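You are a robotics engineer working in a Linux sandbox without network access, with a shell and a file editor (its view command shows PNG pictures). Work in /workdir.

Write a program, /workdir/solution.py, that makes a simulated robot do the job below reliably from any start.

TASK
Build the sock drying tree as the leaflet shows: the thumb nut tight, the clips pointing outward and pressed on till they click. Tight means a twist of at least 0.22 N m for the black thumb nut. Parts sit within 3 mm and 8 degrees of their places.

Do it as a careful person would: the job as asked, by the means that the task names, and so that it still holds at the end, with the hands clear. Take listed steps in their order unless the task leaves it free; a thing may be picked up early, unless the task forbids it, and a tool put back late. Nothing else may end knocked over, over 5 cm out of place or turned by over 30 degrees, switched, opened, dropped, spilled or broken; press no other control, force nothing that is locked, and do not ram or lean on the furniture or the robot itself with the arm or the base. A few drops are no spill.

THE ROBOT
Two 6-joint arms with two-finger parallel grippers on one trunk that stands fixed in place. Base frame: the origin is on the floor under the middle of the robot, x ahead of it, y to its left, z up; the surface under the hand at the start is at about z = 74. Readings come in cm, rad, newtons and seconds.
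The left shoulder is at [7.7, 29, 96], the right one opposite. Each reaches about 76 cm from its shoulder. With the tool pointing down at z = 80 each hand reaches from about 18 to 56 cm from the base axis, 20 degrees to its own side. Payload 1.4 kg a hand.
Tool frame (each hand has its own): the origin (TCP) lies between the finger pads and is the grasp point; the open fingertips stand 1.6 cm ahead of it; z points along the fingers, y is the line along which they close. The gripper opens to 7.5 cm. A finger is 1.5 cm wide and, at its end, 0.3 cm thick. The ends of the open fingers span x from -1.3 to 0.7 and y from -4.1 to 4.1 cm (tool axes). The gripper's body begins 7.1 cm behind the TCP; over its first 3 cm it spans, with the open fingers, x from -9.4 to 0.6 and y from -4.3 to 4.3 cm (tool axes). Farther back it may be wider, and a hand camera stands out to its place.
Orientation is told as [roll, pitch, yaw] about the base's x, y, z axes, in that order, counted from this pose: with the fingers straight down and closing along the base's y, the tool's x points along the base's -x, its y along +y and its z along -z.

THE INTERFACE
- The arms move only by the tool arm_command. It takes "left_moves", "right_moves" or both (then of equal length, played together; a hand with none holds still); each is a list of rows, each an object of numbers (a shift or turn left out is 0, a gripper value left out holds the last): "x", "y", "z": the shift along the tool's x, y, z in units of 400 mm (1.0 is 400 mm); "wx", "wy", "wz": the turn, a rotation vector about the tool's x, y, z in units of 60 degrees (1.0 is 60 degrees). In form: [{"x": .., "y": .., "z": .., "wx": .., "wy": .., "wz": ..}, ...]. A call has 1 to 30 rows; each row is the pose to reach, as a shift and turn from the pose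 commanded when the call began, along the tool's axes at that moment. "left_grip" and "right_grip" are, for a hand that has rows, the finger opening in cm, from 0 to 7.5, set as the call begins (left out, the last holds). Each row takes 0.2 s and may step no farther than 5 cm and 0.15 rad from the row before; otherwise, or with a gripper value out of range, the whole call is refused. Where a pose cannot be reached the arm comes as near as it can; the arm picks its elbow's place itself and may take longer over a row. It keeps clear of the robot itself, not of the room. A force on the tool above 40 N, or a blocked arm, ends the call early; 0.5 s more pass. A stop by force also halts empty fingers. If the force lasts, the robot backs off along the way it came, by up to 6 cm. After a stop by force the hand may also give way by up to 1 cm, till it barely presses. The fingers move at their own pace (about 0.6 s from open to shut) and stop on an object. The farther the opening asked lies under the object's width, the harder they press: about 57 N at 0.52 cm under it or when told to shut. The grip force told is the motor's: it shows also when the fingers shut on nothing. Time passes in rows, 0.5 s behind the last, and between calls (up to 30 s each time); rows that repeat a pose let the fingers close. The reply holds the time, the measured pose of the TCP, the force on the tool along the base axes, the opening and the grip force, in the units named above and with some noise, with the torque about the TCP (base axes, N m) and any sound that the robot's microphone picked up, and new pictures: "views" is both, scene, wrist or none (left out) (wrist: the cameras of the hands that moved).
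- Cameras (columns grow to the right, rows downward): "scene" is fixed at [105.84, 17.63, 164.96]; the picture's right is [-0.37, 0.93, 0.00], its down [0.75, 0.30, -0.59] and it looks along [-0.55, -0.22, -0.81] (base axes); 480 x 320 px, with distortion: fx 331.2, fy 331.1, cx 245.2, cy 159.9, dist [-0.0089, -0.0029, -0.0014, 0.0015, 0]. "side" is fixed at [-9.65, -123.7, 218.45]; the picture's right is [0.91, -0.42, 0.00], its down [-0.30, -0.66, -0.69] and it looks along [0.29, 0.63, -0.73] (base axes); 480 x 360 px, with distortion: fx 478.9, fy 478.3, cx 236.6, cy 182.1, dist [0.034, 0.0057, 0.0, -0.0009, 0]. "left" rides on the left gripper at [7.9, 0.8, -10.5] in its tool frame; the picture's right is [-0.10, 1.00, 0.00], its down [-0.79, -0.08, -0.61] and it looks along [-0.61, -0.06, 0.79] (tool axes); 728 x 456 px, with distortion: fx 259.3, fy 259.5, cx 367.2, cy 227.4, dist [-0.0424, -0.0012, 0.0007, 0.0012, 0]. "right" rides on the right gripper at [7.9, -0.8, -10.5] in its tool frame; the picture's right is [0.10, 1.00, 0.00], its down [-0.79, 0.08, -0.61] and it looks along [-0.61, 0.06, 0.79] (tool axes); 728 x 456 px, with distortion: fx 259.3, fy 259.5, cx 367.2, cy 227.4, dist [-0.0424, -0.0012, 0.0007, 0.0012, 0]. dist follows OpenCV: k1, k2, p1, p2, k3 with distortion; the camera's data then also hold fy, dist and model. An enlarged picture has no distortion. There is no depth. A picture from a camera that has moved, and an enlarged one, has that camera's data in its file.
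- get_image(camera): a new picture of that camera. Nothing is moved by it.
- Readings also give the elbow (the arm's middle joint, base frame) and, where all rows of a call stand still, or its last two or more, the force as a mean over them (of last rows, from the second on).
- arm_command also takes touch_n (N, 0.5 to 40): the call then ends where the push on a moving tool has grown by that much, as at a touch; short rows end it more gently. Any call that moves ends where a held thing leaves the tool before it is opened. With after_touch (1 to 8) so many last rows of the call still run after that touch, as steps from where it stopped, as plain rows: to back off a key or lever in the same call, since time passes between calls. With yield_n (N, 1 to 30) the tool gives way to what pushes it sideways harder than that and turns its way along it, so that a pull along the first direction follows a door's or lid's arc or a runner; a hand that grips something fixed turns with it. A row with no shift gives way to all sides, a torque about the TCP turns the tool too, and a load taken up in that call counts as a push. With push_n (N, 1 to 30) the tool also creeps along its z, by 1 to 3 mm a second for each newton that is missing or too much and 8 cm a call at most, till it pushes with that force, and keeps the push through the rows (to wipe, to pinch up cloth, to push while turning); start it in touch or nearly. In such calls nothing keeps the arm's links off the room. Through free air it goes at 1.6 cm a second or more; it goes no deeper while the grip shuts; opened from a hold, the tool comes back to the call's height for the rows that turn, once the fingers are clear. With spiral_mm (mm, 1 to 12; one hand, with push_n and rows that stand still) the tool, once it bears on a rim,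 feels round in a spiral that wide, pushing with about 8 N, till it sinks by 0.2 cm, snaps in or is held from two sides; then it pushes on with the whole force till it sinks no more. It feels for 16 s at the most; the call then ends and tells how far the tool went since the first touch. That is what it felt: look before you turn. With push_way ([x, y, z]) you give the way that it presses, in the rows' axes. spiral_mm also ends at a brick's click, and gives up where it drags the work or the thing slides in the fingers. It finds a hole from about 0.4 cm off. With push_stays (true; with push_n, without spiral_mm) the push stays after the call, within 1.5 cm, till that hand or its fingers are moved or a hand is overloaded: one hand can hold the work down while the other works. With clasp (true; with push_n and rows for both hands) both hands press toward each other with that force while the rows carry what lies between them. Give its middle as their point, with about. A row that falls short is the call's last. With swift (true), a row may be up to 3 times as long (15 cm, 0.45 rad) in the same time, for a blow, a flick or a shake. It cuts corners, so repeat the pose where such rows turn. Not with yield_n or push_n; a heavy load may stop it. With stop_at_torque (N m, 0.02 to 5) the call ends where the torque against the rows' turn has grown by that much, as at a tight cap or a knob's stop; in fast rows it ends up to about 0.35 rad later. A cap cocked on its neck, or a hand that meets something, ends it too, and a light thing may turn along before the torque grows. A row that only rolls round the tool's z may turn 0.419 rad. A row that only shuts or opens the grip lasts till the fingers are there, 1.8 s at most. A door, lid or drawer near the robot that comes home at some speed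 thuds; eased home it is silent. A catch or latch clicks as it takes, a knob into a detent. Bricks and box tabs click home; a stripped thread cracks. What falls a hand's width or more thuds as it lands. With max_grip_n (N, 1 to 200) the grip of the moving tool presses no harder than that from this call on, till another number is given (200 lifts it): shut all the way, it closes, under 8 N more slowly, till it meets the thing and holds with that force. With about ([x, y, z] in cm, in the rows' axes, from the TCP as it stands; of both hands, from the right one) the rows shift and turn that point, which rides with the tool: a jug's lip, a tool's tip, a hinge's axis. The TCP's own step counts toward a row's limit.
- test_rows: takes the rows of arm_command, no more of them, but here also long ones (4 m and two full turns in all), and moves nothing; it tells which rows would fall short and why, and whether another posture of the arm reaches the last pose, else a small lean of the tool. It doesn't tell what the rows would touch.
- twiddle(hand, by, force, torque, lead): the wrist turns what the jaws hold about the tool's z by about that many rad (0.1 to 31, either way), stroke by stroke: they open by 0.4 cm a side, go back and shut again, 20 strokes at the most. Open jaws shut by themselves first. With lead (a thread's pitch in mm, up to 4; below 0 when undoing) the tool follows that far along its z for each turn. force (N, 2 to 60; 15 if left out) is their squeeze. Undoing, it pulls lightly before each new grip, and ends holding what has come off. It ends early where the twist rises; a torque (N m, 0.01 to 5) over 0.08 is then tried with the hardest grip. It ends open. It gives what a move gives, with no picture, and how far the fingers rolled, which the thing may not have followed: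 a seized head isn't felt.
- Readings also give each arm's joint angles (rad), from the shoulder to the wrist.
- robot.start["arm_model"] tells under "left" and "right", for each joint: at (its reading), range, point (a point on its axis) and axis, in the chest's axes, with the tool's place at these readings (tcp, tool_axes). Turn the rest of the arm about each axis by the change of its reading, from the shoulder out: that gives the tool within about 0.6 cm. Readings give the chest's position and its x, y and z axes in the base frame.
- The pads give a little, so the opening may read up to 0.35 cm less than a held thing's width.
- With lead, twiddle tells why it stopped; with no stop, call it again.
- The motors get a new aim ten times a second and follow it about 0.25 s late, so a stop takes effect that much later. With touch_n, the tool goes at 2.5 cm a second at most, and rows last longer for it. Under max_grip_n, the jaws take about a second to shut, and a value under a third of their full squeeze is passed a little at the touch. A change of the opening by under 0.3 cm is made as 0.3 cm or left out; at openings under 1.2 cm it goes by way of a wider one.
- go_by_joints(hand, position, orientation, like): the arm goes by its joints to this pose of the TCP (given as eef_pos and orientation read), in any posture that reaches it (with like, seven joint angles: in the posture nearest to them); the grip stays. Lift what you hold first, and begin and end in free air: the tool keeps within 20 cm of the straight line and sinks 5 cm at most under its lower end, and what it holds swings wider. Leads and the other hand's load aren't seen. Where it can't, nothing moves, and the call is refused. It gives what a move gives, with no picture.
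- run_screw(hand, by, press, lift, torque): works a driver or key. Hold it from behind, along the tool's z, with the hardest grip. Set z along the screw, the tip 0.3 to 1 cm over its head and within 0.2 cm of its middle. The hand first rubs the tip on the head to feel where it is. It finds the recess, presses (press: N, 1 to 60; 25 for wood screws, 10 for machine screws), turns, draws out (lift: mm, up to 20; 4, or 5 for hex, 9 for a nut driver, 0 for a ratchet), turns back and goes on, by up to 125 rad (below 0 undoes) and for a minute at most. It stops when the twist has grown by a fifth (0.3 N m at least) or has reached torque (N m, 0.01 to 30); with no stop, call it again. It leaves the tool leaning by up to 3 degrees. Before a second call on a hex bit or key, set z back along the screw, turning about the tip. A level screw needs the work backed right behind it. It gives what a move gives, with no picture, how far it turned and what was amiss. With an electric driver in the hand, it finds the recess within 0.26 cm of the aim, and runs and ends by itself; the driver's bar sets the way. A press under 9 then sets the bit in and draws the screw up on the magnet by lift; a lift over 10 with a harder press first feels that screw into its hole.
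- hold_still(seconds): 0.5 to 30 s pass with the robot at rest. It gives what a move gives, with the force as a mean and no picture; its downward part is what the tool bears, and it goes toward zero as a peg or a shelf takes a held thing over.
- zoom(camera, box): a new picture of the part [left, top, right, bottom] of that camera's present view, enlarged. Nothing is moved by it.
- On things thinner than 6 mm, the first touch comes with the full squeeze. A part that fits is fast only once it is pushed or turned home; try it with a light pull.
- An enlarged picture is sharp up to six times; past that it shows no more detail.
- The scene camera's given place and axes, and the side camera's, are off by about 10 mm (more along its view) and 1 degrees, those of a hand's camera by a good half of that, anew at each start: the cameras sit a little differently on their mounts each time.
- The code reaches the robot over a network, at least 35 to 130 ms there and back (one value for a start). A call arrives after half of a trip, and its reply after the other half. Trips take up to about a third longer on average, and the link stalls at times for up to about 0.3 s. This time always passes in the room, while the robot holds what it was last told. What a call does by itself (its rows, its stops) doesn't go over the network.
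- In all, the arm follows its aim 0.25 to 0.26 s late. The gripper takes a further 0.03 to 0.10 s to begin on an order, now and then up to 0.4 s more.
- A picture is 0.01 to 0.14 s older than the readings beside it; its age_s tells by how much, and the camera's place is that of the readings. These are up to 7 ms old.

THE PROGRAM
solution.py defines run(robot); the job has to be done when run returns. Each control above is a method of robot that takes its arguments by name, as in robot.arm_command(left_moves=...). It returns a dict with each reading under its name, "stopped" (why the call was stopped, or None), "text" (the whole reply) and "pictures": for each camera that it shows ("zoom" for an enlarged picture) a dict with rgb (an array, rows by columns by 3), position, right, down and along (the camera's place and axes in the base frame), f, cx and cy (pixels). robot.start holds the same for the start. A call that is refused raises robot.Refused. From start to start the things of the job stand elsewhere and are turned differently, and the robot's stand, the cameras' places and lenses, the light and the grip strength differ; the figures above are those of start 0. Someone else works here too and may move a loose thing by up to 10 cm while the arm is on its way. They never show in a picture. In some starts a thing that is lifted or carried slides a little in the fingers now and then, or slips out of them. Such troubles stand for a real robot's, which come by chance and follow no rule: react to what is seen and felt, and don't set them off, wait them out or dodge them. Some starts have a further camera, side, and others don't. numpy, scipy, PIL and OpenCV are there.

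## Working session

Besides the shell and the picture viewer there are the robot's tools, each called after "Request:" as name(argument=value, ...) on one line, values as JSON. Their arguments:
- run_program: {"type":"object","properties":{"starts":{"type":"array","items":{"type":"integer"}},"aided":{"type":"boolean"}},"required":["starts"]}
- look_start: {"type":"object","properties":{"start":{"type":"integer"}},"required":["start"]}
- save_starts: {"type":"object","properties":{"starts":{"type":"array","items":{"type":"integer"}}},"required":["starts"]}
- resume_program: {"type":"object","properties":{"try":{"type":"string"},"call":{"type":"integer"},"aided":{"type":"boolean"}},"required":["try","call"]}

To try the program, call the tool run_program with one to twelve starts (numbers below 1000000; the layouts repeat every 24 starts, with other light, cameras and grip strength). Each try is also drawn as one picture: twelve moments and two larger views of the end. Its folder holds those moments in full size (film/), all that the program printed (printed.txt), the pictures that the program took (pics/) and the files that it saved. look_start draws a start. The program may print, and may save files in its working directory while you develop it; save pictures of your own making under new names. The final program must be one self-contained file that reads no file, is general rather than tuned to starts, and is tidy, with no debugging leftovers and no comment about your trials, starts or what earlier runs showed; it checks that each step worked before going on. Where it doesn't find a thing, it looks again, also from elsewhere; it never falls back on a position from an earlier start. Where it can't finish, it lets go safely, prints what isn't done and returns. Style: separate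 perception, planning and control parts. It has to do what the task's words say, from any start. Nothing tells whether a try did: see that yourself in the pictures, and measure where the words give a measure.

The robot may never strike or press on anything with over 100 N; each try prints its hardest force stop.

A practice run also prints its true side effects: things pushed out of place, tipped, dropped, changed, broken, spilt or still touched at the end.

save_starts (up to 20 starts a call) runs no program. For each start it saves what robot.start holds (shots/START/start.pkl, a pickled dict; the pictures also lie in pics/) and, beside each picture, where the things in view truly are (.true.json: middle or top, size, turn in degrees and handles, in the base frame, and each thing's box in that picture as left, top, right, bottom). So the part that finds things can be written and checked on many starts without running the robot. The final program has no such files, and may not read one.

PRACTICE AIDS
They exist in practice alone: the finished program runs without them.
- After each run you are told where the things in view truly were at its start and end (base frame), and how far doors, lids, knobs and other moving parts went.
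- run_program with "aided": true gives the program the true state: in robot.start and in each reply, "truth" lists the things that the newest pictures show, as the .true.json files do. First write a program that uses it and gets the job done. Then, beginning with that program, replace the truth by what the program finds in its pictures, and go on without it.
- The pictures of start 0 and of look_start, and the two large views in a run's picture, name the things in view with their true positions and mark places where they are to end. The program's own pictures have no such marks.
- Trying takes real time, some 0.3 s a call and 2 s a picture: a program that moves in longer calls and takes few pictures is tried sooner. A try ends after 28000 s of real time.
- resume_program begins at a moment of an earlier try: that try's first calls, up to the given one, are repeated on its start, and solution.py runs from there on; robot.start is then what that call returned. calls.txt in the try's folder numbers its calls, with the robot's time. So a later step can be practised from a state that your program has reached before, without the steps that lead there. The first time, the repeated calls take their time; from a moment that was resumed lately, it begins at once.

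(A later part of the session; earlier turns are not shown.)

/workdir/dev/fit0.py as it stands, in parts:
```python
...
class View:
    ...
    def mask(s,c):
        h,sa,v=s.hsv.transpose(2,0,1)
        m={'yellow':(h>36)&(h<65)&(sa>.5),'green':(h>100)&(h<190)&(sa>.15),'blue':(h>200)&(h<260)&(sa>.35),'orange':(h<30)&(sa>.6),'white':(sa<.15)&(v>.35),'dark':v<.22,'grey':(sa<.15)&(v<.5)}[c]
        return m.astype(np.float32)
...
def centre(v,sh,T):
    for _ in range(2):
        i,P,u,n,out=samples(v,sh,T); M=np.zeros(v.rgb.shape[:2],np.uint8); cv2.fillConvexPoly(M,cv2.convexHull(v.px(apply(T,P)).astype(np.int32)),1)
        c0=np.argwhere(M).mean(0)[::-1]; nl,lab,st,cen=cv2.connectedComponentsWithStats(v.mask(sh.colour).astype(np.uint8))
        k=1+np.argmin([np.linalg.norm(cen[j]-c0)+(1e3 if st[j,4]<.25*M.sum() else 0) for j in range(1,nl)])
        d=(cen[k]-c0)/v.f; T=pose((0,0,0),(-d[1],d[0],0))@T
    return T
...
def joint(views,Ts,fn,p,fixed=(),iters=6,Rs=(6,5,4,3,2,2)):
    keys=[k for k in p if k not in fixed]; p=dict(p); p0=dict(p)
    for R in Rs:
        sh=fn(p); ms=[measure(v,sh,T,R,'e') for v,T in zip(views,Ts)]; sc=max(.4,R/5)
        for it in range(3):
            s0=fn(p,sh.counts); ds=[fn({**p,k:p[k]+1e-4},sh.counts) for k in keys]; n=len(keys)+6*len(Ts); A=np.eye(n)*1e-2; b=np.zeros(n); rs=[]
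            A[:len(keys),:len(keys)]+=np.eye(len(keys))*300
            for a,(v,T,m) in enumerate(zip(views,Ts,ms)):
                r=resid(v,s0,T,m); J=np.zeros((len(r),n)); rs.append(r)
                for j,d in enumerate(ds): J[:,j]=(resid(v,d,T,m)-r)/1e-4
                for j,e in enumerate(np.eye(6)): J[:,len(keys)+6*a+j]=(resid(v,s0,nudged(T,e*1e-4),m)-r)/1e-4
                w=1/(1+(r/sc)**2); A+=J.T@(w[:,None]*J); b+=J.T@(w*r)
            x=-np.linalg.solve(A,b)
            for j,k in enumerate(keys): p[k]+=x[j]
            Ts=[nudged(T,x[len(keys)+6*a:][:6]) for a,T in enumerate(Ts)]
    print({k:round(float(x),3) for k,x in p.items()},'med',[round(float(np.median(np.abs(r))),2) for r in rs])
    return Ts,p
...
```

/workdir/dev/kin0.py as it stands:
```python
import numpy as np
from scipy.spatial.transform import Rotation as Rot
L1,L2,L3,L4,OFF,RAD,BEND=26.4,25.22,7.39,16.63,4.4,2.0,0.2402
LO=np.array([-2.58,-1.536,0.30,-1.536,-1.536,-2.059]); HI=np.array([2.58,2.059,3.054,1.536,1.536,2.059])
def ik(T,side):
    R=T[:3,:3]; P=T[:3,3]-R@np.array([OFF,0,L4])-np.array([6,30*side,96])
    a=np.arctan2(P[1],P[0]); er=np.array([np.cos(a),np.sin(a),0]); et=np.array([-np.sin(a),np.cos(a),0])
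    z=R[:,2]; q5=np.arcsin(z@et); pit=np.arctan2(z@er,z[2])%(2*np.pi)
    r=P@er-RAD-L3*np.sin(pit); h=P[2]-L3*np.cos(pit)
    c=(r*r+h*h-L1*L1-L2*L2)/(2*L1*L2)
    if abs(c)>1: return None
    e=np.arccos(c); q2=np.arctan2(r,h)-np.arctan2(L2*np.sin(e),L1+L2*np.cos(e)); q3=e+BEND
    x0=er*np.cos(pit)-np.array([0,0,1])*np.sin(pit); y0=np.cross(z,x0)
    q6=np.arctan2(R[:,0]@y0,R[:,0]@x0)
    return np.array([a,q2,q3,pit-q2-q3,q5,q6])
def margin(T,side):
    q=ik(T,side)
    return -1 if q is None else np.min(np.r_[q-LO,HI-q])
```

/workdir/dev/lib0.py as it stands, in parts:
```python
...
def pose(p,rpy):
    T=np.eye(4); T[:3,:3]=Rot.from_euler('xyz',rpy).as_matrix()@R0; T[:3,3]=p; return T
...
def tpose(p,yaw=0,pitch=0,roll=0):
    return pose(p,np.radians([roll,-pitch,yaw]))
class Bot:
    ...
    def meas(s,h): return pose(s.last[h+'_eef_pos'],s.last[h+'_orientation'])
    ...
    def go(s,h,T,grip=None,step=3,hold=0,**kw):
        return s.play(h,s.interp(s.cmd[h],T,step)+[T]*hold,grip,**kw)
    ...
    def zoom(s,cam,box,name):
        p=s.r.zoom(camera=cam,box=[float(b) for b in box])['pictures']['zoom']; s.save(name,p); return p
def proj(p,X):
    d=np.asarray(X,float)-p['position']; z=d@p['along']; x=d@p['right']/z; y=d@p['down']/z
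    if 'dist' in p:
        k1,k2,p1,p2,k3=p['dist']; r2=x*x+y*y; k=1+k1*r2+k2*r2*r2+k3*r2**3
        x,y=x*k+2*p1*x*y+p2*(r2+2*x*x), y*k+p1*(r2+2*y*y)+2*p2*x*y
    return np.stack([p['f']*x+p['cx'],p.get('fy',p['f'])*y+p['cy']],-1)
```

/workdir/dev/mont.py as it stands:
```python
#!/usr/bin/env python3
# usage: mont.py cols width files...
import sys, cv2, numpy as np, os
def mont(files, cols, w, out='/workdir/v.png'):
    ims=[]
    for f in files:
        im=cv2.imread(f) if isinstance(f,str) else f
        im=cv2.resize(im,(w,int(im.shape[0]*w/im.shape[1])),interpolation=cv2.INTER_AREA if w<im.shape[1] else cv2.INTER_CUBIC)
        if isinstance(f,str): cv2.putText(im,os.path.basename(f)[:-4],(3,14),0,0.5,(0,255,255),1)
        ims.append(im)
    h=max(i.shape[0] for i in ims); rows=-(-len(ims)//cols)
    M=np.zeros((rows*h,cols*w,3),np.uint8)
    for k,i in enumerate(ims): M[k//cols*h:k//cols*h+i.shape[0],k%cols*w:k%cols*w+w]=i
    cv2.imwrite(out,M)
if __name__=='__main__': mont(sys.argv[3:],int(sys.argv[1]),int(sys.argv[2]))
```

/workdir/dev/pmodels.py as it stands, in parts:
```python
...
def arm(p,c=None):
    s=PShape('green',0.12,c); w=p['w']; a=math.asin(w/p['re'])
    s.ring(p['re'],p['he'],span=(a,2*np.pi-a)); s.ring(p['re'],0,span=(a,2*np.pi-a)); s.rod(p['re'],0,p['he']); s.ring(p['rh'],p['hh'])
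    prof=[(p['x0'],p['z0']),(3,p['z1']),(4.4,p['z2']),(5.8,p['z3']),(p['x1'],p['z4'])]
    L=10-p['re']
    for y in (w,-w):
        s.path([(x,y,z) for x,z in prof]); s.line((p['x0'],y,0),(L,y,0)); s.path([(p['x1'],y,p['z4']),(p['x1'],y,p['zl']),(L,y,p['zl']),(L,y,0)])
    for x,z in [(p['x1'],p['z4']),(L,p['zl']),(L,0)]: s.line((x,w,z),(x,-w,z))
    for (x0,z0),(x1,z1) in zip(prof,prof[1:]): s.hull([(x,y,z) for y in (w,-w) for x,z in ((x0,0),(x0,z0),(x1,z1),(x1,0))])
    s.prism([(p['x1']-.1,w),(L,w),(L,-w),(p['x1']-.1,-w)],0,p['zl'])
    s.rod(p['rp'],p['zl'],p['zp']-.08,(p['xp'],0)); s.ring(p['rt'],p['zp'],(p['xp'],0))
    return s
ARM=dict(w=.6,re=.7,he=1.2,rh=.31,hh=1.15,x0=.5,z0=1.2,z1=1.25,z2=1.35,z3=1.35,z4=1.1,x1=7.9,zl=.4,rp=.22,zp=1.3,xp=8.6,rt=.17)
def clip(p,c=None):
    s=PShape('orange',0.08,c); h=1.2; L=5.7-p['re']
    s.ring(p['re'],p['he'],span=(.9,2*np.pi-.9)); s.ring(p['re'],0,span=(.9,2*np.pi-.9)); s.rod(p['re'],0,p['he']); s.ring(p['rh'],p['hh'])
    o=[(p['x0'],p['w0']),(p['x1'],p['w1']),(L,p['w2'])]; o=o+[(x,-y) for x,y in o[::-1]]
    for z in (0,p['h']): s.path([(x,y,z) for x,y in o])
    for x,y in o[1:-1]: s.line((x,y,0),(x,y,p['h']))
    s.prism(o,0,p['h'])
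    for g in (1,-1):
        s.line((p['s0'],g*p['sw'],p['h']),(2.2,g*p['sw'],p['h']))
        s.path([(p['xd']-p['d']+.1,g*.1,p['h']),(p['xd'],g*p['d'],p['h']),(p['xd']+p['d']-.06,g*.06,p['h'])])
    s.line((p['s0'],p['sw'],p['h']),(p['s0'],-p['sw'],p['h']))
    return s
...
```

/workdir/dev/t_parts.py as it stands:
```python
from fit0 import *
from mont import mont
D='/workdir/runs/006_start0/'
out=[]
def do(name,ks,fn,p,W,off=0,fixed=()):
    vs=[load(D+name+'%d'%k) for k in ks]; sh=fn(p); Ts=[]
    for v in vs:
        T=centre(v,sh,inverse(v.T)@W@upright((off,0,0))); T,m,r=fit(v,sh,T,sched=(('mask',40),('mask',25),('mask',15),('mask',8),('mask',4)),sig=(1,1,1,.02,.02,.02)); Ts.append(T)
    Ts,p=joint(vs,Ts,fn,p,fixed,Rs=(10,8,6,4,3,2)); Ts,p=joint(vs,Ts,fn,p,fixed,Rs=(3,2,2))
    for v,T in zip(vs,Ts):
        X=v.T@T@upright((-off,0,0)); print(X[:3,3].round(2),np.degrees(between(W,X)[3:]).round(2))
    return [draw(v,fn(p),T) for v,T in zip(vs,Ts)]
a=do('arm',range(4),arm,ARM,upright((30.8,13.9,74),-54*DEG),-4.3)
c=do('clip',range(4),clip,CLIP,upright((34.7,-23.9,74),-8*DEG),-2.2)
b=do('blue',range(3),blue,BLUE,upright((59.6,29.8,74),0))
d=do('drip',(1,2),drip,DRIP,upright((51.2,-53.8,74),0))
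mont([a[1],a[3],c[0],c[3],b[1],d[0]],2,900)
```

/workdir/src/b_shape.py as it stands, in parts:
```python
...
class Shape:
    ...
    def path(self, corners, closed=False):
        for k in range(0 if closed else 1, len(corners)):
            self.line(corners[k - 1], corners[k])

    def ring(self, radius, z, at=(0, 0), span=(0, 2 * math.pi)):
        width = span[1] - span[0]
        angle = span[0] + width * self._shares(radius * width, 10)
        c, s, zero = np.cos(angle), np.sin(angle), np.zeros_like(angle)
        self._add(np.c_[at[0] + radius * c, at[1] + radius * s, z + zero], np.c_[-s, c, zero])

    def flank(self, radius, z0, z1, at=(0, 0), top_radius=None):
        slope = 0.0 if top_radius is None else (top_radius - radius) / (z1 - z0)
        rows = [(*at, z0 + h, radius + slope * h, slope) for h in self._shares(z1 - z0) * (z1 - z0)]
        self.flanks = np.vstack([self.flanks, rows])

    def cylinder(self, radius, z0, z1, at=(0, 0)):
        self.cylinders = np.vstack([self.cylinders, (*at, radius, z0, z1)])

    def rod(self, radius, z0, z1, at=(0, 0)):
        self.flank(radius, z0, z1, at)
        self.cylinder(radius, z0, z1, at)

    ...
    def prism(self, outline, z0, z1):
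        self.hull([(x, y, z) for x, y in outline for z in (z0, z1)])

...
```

View /workdir/v.png

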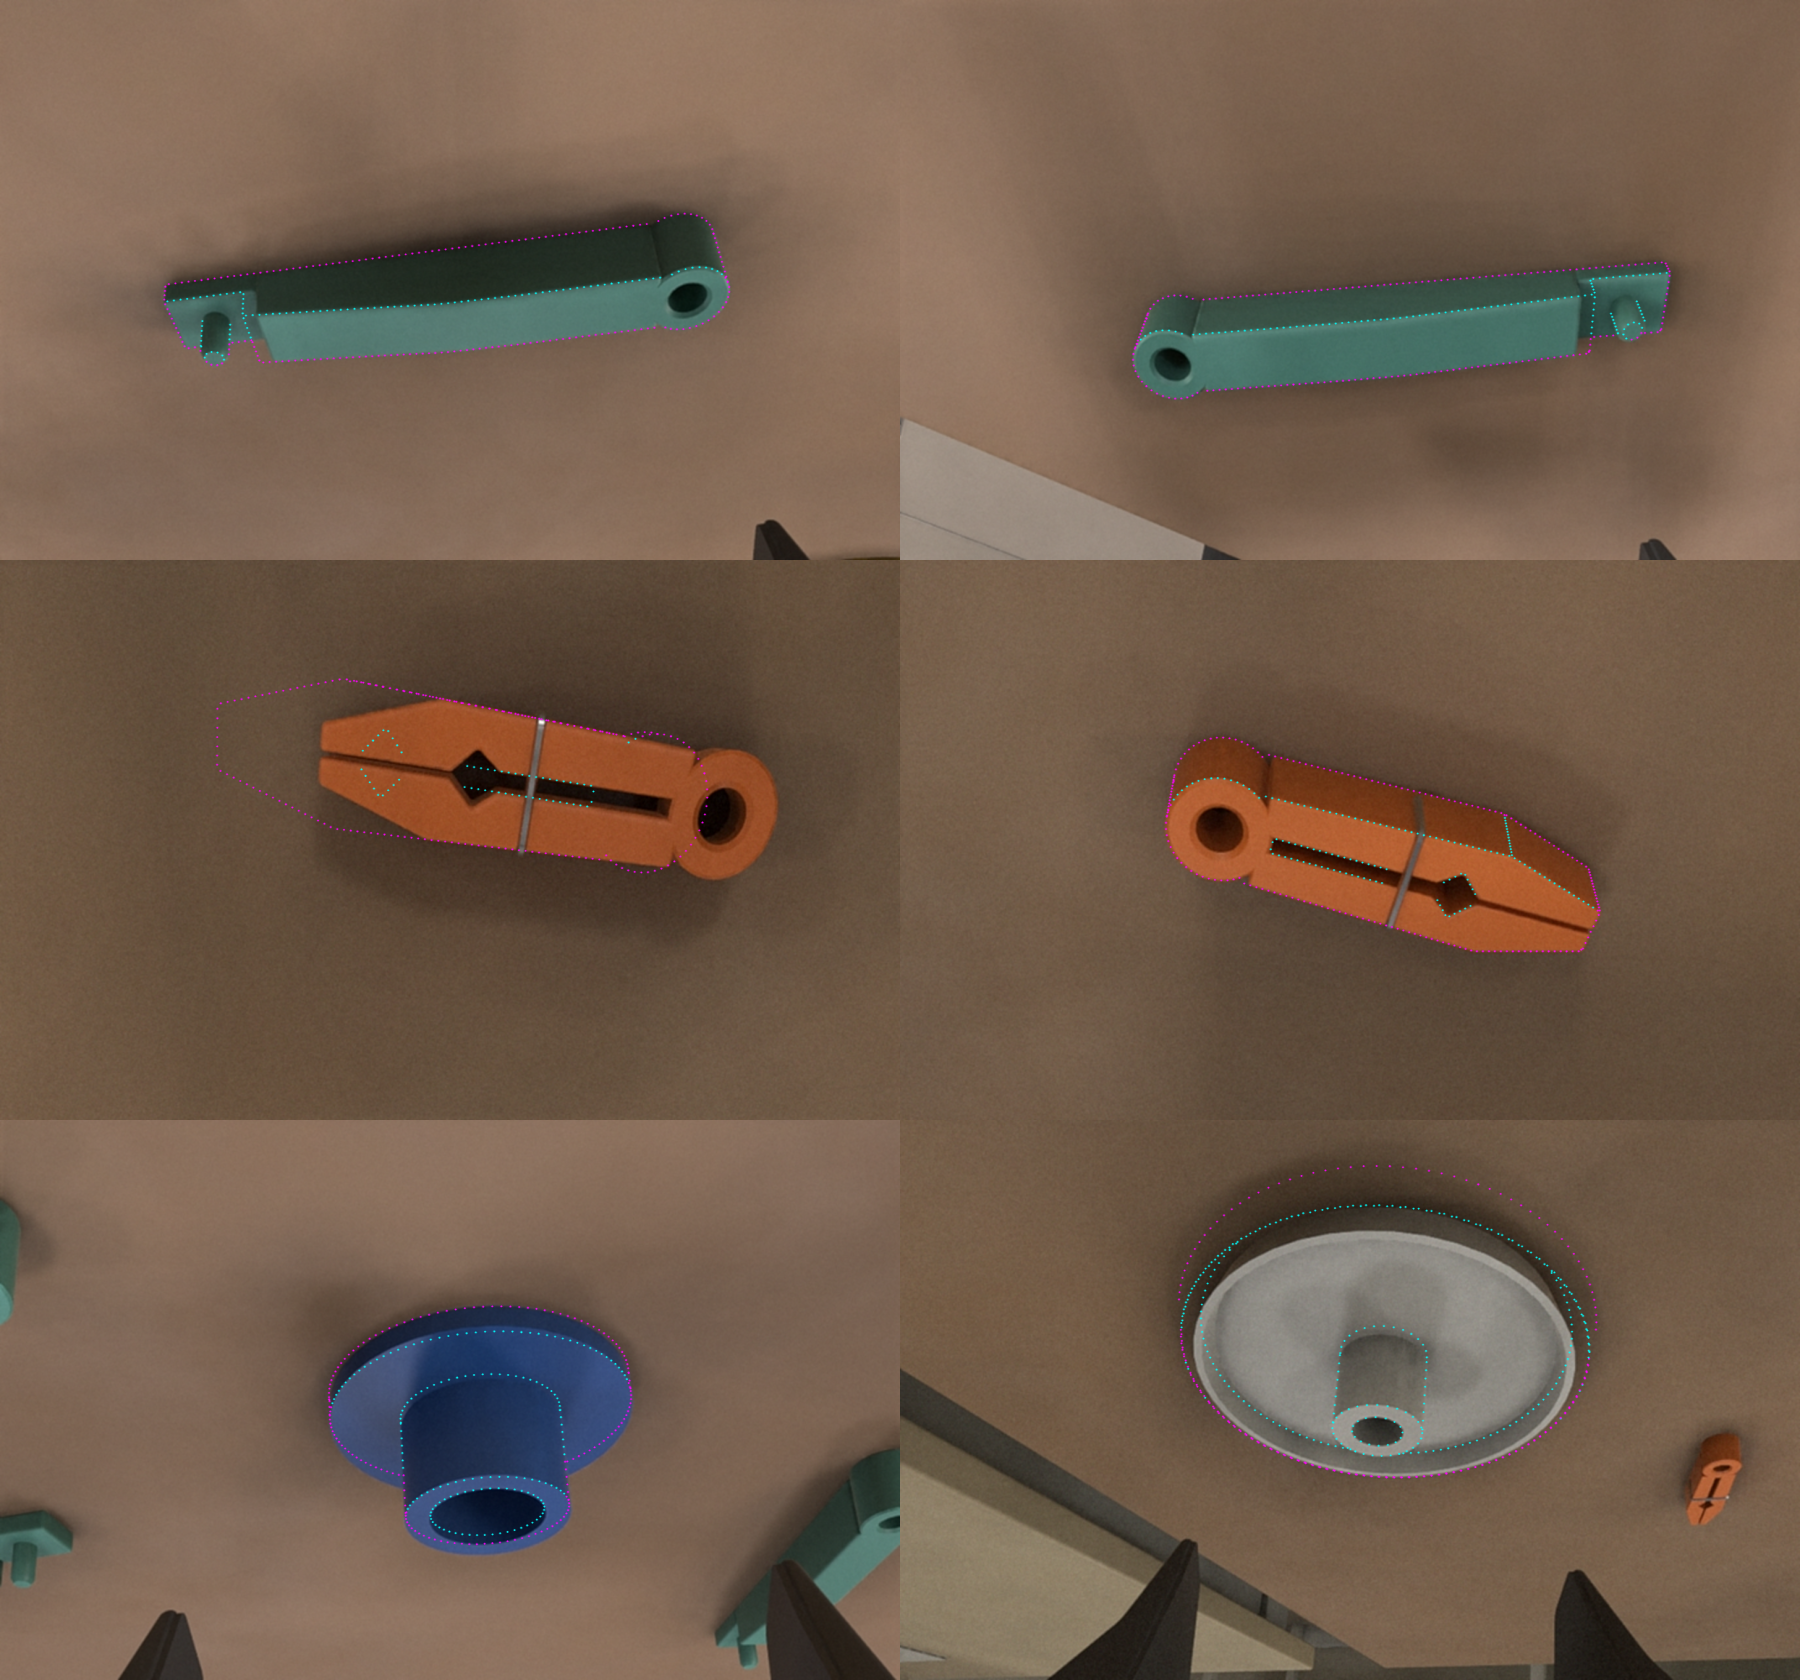

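```bash
cd /workdir/dev; python3 - <<'EOF'
import re
s=open('fit0.py').read()
s=s.replace("cv2.connectedComponentsWithStats(v.mask(sh.colour).astype(np.uint8))","cv2.connectedComponentsWithStats(cv2.morphologyEx(v.mask(sh.colour).astype(np.uint8),cv2.MORPH_CLOSE,np.ones((13,13))))")
s=s.replace("A=np.eye(n)*1e-2","A=np.eye(n)*1e-2; A[len(keys):,len(keys):]+=np.diag([1,1,1,3000,3000,3000]*len(Ts))")
open('fit0.py','w').write(s)
s=open('pmodels.py').read()
s=s.replace("rh=.31,hh=1.15,x0=.5,z0=1.2,z1=1.25,z2=1.35,z3=1.35,z4=1.1,x1=7.9","rh=.38,hh=1.4,x0=.5,z0=1.38,z1=1.38,z2=1.35,z3=1.2,z4=1.05,x1=7.6").replace("he=1.2,rh=.38","he=1.36,rh=.38")
s=s.replace("s.rod(p['re'],0,p['he']); s.ring(p['rh'],p['hh'])","s.flank(p['re'],0,p['he']); s.cylinder(p['re'],0,min(p['he'],p['hh'])); s.ring(p['rh'],p['hh'])")
s=s.replace("s.prism(o,0,p['h'])","s.prism(o,0,p['h']-.01)")
open('pmodels.py','w').write(s)
EOF
python3 t_parts.py
cd ..; cat > solution.py <<'EOF'
import sys; sys.path.insert(0,'/workdir/dev')
from lib0 import *
from kin0 import *
import time
def run(robot):
    b=Bot(robot); t0=time.time(); rng=np.random.default_rng(1)
    tr={}
    for t in robot.start['truth']: tr.setdefault(t['name'],[]).append(t)
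    pickle.dump(tr,open('truth.pkl','wb'))
    def view(h,name,X,rad,yaw,tilt,off,roll=0):
        sd=1 if h=='left' else -1
        T=tpose([0,0,0],yaw,tilt,roll); T[:3,3]=np.array(X)-T[:3,:3]@np.array(off)
        m=margin(T,sd)
        if m<0.05 or T[2,3]<82 or T[1,3]*sd<22 or T[0,3]<24 or (T@[7.9,0,-10.5,1])[0]<20 or T[0,3]>52: return 0
        b.go(h,T,step=4)
        p=robot.start['pictures'][h]; C0=np.eye(4); C0[:3,:3]=np.c_[p['right'],p['down'],p['along']]; C0[:3,3]=p['position']
        C=b.meas(h)@np.linalg.inv(pose(robot.start[h+'_eef_pos'],robot.start[h+'_orientation']))@C0
        p=dict(p,right=C[:3,0],down=C[:3,1],along=C[:3,2],position=C[:3,3])
        u=proj(p,X); d=(np.array(X)-p['position'])@p['along']; s=max(rad/d*p['f'],38)
        b.zoom(h,[max(0,u[0]-s*1.6),max(0,u[1]-s),min(728,u[0]+s*1.6),min(456,u[1]+s)],name); return 1
    for h,nm,sd in (('left','yellow hub',1),('right','drip collar',-1)):
        X=tr[nm][0]['centre']; k=0
        a=np.degrees(np.arctan2(X[1]-30*sd,X[0]-6))
        for i in range(3000):
            k+=view(h,h+'%d'%k,X,9.5,a+rng.uniform(-90,90),rng.uniform(-10,35),(rng.uniform(2,8),rng.uniform(-5,5),rng.uniform(7,22)),rng.uniform(-20,20))
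            if k==24: break
        for g in (7.5,4,2,0.5):
            b.go(h,b.cmd[h],grip=g,hold=3); b.zoom(h,[234,170,494,330],h+'f%g'%g)
    print(time.time()-t0)
EOF
```

```text
{'w': 0.581, 're': 0.71, 'he': 1.343, 'rh': 0.338, 'hh': 1.312, 'x0': 0.502, 'z0': 1.35, 'z1': 1.356, 'z2': 1.331, 'z3': 1.202, 'z4': 1.046, 'x1': 7.58, 'zl': 0.435, 'rp': 0.249, 'zp': 1.378, 'xp': 8.509, 'rt': 0.169} med [0.2, 0.15, 0.19, 0.11]
{'w': 0.581, 're': 0.71, 'he': 1.343, 'rh': 0.337, 'hh': 1.311, 'x0': 0.502, 'z0': 1.35, 'z1': 1.357, 'z2': 1.331, 'z3': 1.202, 'z4': 1.047, 'x1': 7.579, 'zl': 0.436, 'rp': 0.249, 'zp': 1.378, 'xp': 8.509, 'rt': 0.168} med [0.2, 0.15, 0.19, 0.11]
[30.96 14.09 74.02] [ 0.13 -2.45 -0.04]
[30.81 13.71 74.45] [-1.01 -1.38 -0.02]
[31.38 13.4  74.3 ] [-0.36 -0.87  0.34]
[30.7  12.79 74.32] [-1.1   0.19 -0.22]
{'re': 0.668, 'he': 1.136, 'h': 1.157, 'rh': 0.294, 'hh': 1.11, 'x0': 0.262, 'w0': 0.594, 'x1': 3.64, 'w1': 0.702, 'w2': 0.3, 's0': 0.674, 'sw': 0.104, 'xd': 3.124, 'd': 0.335} med [0.13, 0.16, 0.22, 0.13]
{'re': 0.668, 'he': 1.135, 'h': 1.157, 'rh': 0.294, 'hh': 1.11, 'x0': 0.262, 'w0': 0.594, 'x1': 3.64, 'w1': 0.702, 'w2': 0.3, 's0': 0.674, 'sw': 0.104, 'xd': 3.125, 'd': 0.334} med [0.13, 0.16, 0.21, 0.14]
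[ 33.45 -24.32  74.01] [-0.62  1.29 -1.94]
[ 33.55 -23.62  73.94] [ 1.7   2.53 -2.12]
[ 34.58 -23.04  73.63] [ 5.51 -0.55 -1.96]
[ 35.17 -24.1   73.74] [ 0.3   1.11 -1.93]
{'t': 0.391, 'ro': 1.499, 'ri': 1.047, 'h': 2.393} med [0.11, 0.09, 0.1]
{'t': 0.391, 'ro': 1.5, 'ri': 1.047, 'h': 2.393} med [0.11, 0.1, 0.1]
[60.21 30.3  74.44] [ 0.07 -1.6   1.63]
[60.16 30.21 74.8 ] [ 0.06 -1.56  1.23]
[59.91 30.08 74.49] [ 0.07 -1.6   0.31]
{'hr': 0.951, 'rr': 6.15, 'rb': 5.947, 'rf': 5.591, 'f': 0.15, 'ro': 1.488, 'ri': 0.833, 'h': 2.729} med [0.08, 0.09]
{'hr': 0.951, 'rr': 6.15, 'rb': 5.948, 'rf': 5.591, 'f': 0.15, 'ro': 1.488, 'ri': 0.833, 'h': 2.729} med [0.08, 0.09]
[ 51.26 -52.81  73.81] [1.96 0.52 2.69]
[ 50.59 -52.67  74.39] [2.03 1.48 2.54]
```

View /workdir/v.png

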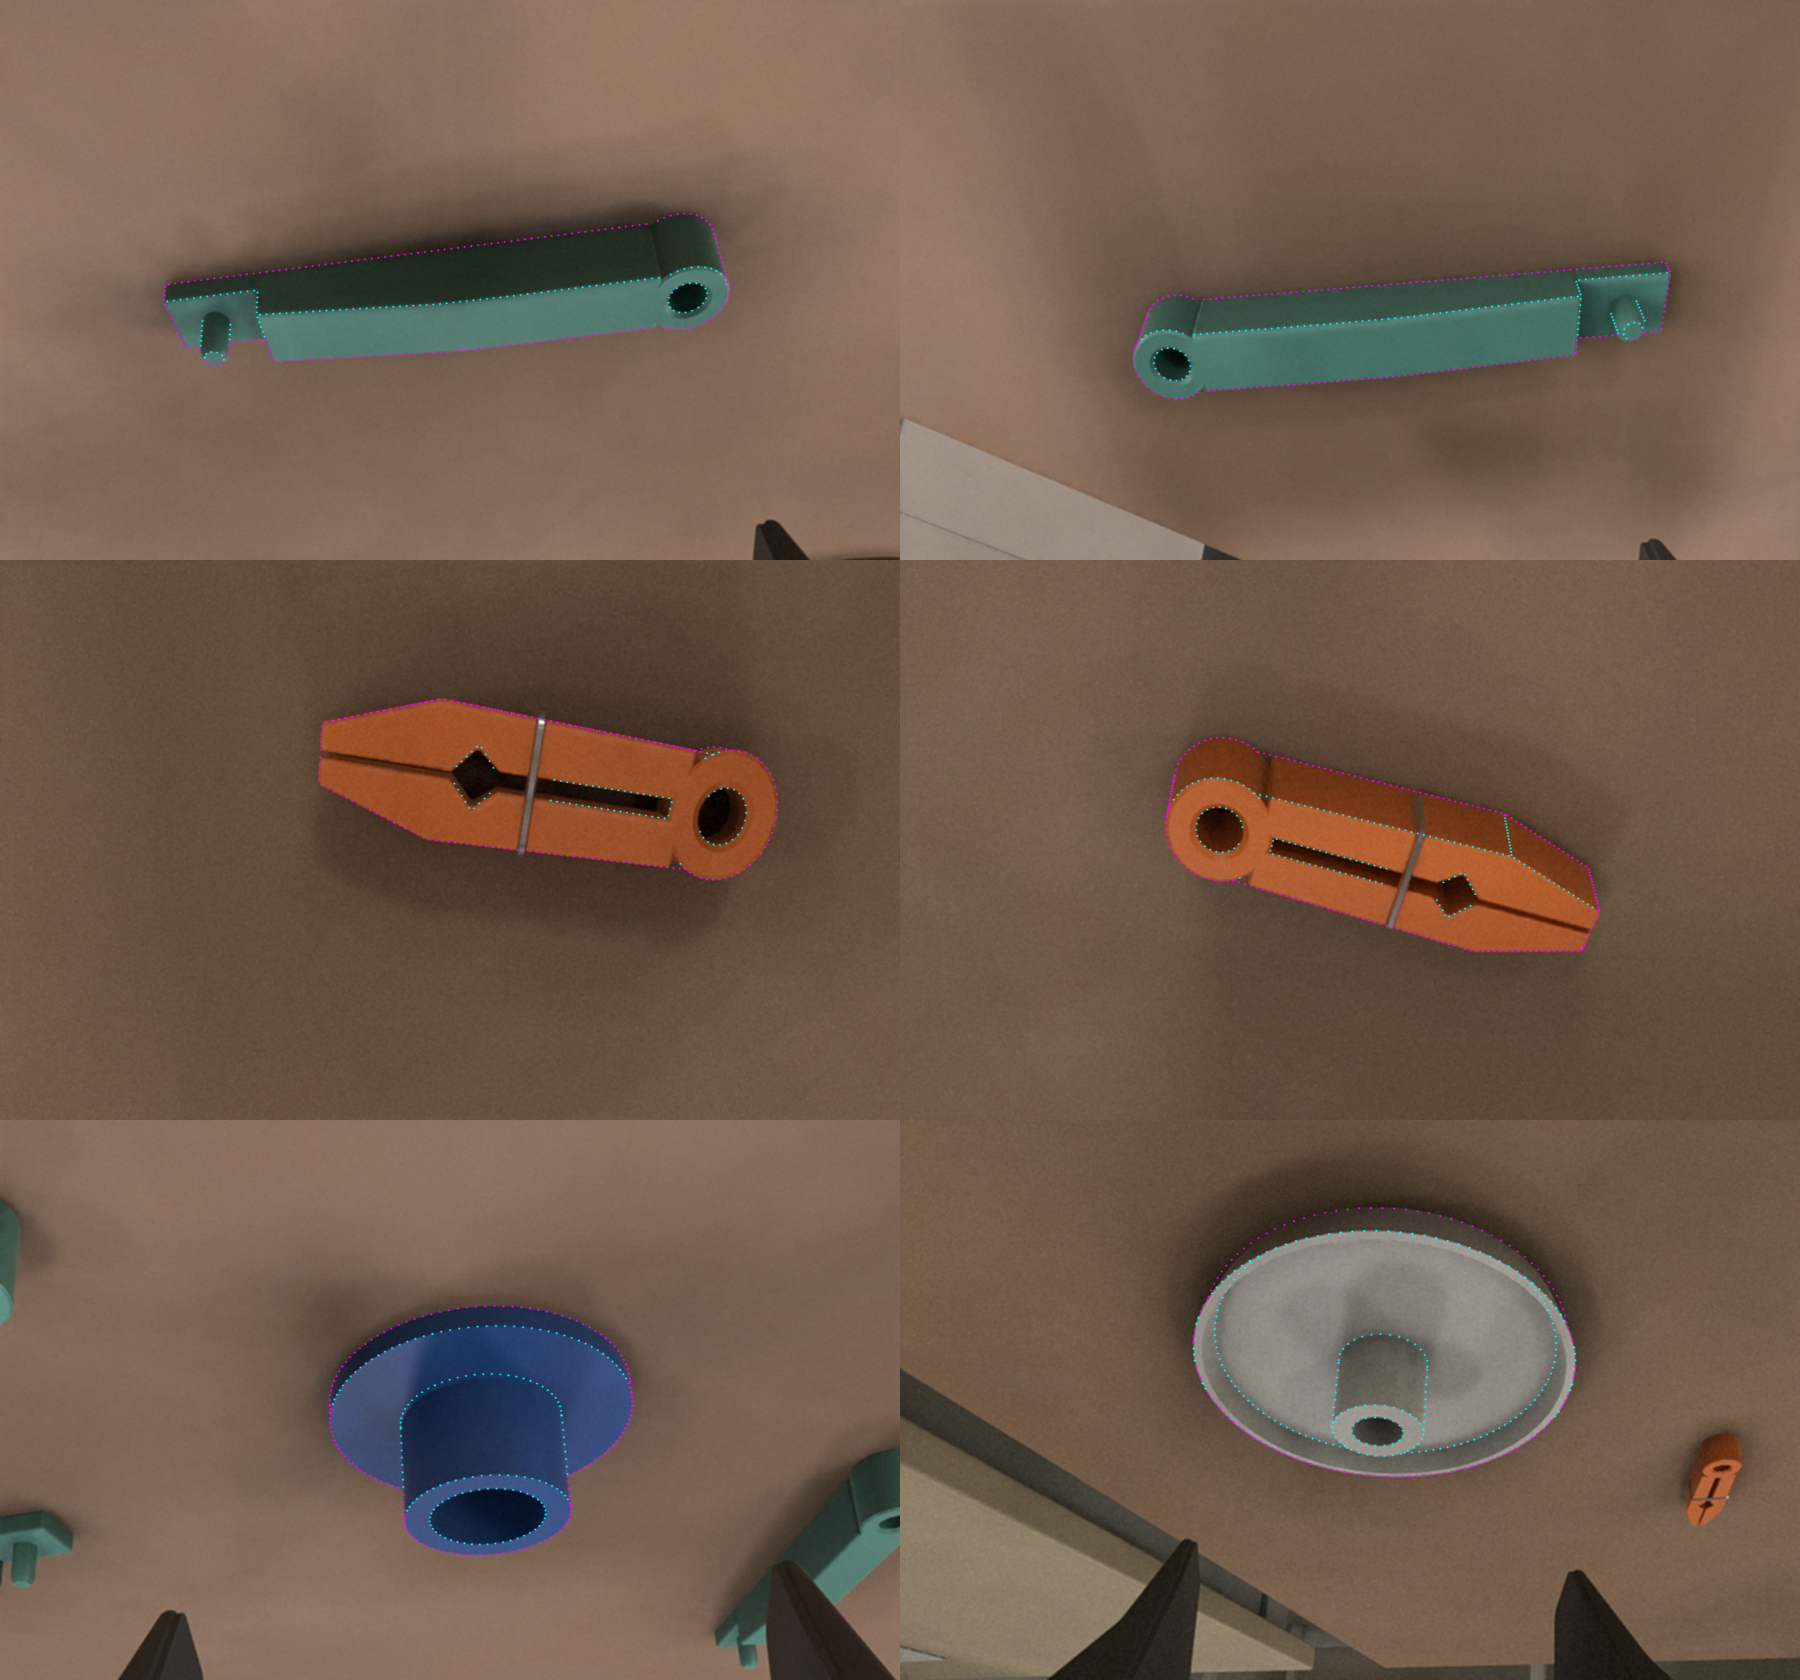

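Request:
run_program(starts=[0,6,21], aided=true)

```text
start 0: the program ran to its end; ended at 156 s after 112 calls; force stops 0; side effects: none; picture: runs/007_start0/film.png
truly, at the start (base frame, cm): drying tree stand middle [45.0, -7.0, 83.1], turned -90.0 degrees; drip collar middle [51.2, -53.8, 75.5], turned -176.0 degrees; yellow hub middle [39.9, 33.2, 76.1], turned -117.0 degrees; green arm middle [30.8, -4.1, 74.7], turned 66.0 degrees; green arm middle [41.1, 4.9, 74.7], turned 12.0 degrees; green arm middle [52.6, 18.7, 74.7], turned -106.0 degrees; green arm middle [67.5, 37.4, 74.7], turned -11.0 degrees; green arm middle [30.8, 13.9, 74.7], turned -54.0 degrees; green arm middle [63.2, 15.4, 74.7], turned 98.0 degrees; blue clamp collar middle [59.6, 29.8, 75.2], turned 164.0 degrees; orange sock clip middle [34.7, -23.9, 74.6], turned -8.0 degrees; orange sock clip middle [54.8, 8.5, 74.6], turned 67.0 degrees; orange sock clip middle [49.5, -24.5, 74.6], turned 10.0 degrees; orange sock clip middle [56.0, -18.6, 74.6], turned -17.0 degrees; orange sock clip middle [62.3, -43.8, 74.6], turned -9.0 degrees; orange sock clip middle [63.1, -15.4, 74.6], turned 75.0 degrees
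truly, at the end (base frame, cm): drying tree stand middle [45.0, -7.0, 83.1], turned -90.0 degrees; drip collar middle [51.2, -53.8, 75.5], turned -176.0 degrees; yellow hub middle [39.9, 33.2, 76.1], turned -117.0 degrees; green arm middle [30.8, -4.1, 74.7], turned 66.0 degrees; green arm middle [41.1, 4.9, 74.7], turned 12.0 degrees; green arm middle [52.6, 18.7, 74.7], turned -106.0 degrees; green arm middle [67.5, 37.4, 74.7], turned -11.0 degrees; green arm middle [30.8, 13.9, 74.7], turned -54.0 degrees; green arm middle [63.2, 15.4, 74.7], turned 98.0 degrees; blue clamp collar middle [59.6, 29.8, 75.2], turned 164.0 degrees; orange sock clip middle [34.7, -23.9, 74.6], turned -8.0 degrees; orange sock clip middle [54.8, 8.5, 74.6], turned 67.0 degrees; orange sock clip middle [49.5, -24.5, 74.6], turned 10.0 degrees; orange sock clip middle [56.0, -18.6, 74.6], turned -17.0 degrees; orange sock clip middle [62.3, -43.8, 74.6], turned -9.0 degrees; orange sock clip middle [63.1, -15.4, 74.6], turned 75.0 degrees
106.88182282447815

start 6: the program ran to its end; ended at 161 s after 112 calls; force stops 0; side effects: none; picture: runs/007_start6/film.png
truly, at the start (base frame, cm): drying tree stand middle [33.9, 10.4, 83.1], turned -87.0 degrees; drip collar middle [41.7, -35.1, 75.5], turned -108.0 degrees; yellow hub middle [28.9, 43.7, 76.1], turned 65.0 degrees; green arm middle [46.3, 45.7, 74.7], turned 2.0 degrees; green arm middle [22.8, 26.5, 74.7], turned -111.0 degrees; green arm middle [34.6, 31.8, 74.7], turned -178.0 degrees; green arm middle [44.5, 39.4, 74.7], turned -20.0 degrees; green arm middle [60.9, 35.5, 74.7], turned 88.0 degrees; green arm middle [54.7, 18.6, 74.7], turned 102.0 degrees; blue clamp collar middle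 [55.0, 30.9, 75.2], turned -90.0 degrees; orange sock clip middle [39.3, -19.1, 74.6], turned -96.0 degrees; orange sock clip middle [64.8, -24.8, 74.6], turned 16.0 degrees; orange sock clip middle [30.4, -17.4, 74.6], turned -33.0 degrees; orange sock clip middle [55.4, -23.2, 74.6], turned -141.0 degrees; orange sock clip middle [49.9, -3.0, 74.6], turned -120.0 degrees; orange sock clip middle [49.9, 8.6, 74.6], turned -163.0 degrees
truly, at the end (base frame, cm): drying tree stand middle [33.9, 10.4, 83.1], turned -87.0 degrees; drip collar middle [41.7, -35.1, 75.5], turned -108.0 degrees; yellow hub middle [28.9, 43.7, 76.1], turned 65.0 degrees; green arm middle [46.3, 45.7, 74.7], turned 2.0 degrees; green arm middle [22.8, 26.5, 74.7], turned -111.0 degrees; green arm middle [34.6, 31.8, 74.7], turned -178.0 degrees; green arm middle [44.5, 39.4, 74.7], turned -20.0 degrees; green arm middle [60.9, 35.5, 74.7], turned 88.0 degrees; green arm middle [54.7, 18.6, 74.7], turned 102.0 degrees; blue clamp collar middle [55.0, 30.9, 75.2], turned -90.0 degrees; orange sock clip middle [39.3, -19.1, 74.6], turned -96.0 degrees; orange sock clip middle [64.8, -24.8, 74.6], turned 16.0 degrees; orange sock clip middle [30.4, -17.4, 74.6], turned -33.0 degrees; orange sock clip middle [55.4, -23.2, 74.6], turned -141.0 degrees; orange sock clip middle [49.9, -3.0, 74.6], turned -120.0 degrees; orange sock clip middle [49.9, 8.6, 74.6], turned -163.0 degrees
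108.21676635742188

start 21: the program ran to its end; ended at 158 s after 112 calls; force stops 0; side effects: none; picture: runs/007_start21/film.png
truly, at the start (base frame, cm): drying tree stand middle [37.7, -0.4, 83.1], turned -91.0 degrees; drip collar middle [49.2, -31.3, 75.5], turned -130.0 degrees; yellow hub middle [33.8, 47.4, 76.1], turned 137.0 degrees; green arm middle [29.9, 25.3, 74.7], turned -81.0 degrees; green arm middle [26.1, 14.4, 74.7], turned -9.0 degrees; green arm middle [39.2, 28.1, 74.7], turned -6.0 degrees; green arm middle [58.1, 32.7, 74.7], turned 62.0 degrees; green arm middle [53.2, 48.5, 74.7], turned -103.0 degrees; green arm middle [49.9, 22.4, 74.7], turned 161.0 degrees; blue clamp collar middle [20.9, 31.4, 75.2], turned 172.0 degrees; orange sock clip middle [32.5, -29.5, 74.6], turned 117.0 degrees; orange sock clip middle [39.9, -12.6, 74.6], turned -172.0 degrees; orange sock clip middle [45.4, 13.8, 74.6], turned -1.0 degrees; orange sock clip middle [41.9, -18.9, 74.6], turned 21.0 degrees; orange sock clip middle [24.8, -4.4, 74.6], turned -171.0 degrees; orange sock clip middle [29.2, -15.2, 74.6], turned -156.0 degrees
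truly, at the end (base frame, cm): drying tree stand middle [37.7, -0.4, 83.1], turned -91.0 degrees; drip collar middle [49.2, -31.3, 75.5], turned -130.0 degrees; yellow hub middle [33.8, 47.4, 76.1], turned 137.0 degrees; green arm middle [29.9, 25.3, 74.7], turned -81.0 degrees; green arm middle [26.1, 14.4, 74.7], turned -9.0 degrees; green arm middle [39.2, 28.1, 74.7], turned -6.0 degrees; green arm middle [58.1, 32.7, 74.7], turned 62.0 degrees; green arm middle [53.2, 48.5, 74.7], turned -103.0 degrees; green arm middle [49.9, 22.4, 74.7], turned 161.0 degrees; blue clamp collar middle [20.9, 31.4, 75.2], turned 172.0 degrees; orange sock clip middle [32.5, -29.5, 74.6], turned 117.0 degrees; orange sock clip middle [39.9, -12.6, 74.6], turned -172.0 degrees; orange sock clip middle [45.4, 13.8, 74.6], turned -1.0 degrees; orange sock clip middle [41.9, -18.9, 74.6], turned 21.0 degrees; orange sock clip middle [24.8, -4.4, 74.6], turned -171.0 degrees; orange sock clip middle [29.2, -15.2, 74.6], turned -156.0 degrees
108.74938869476318
```

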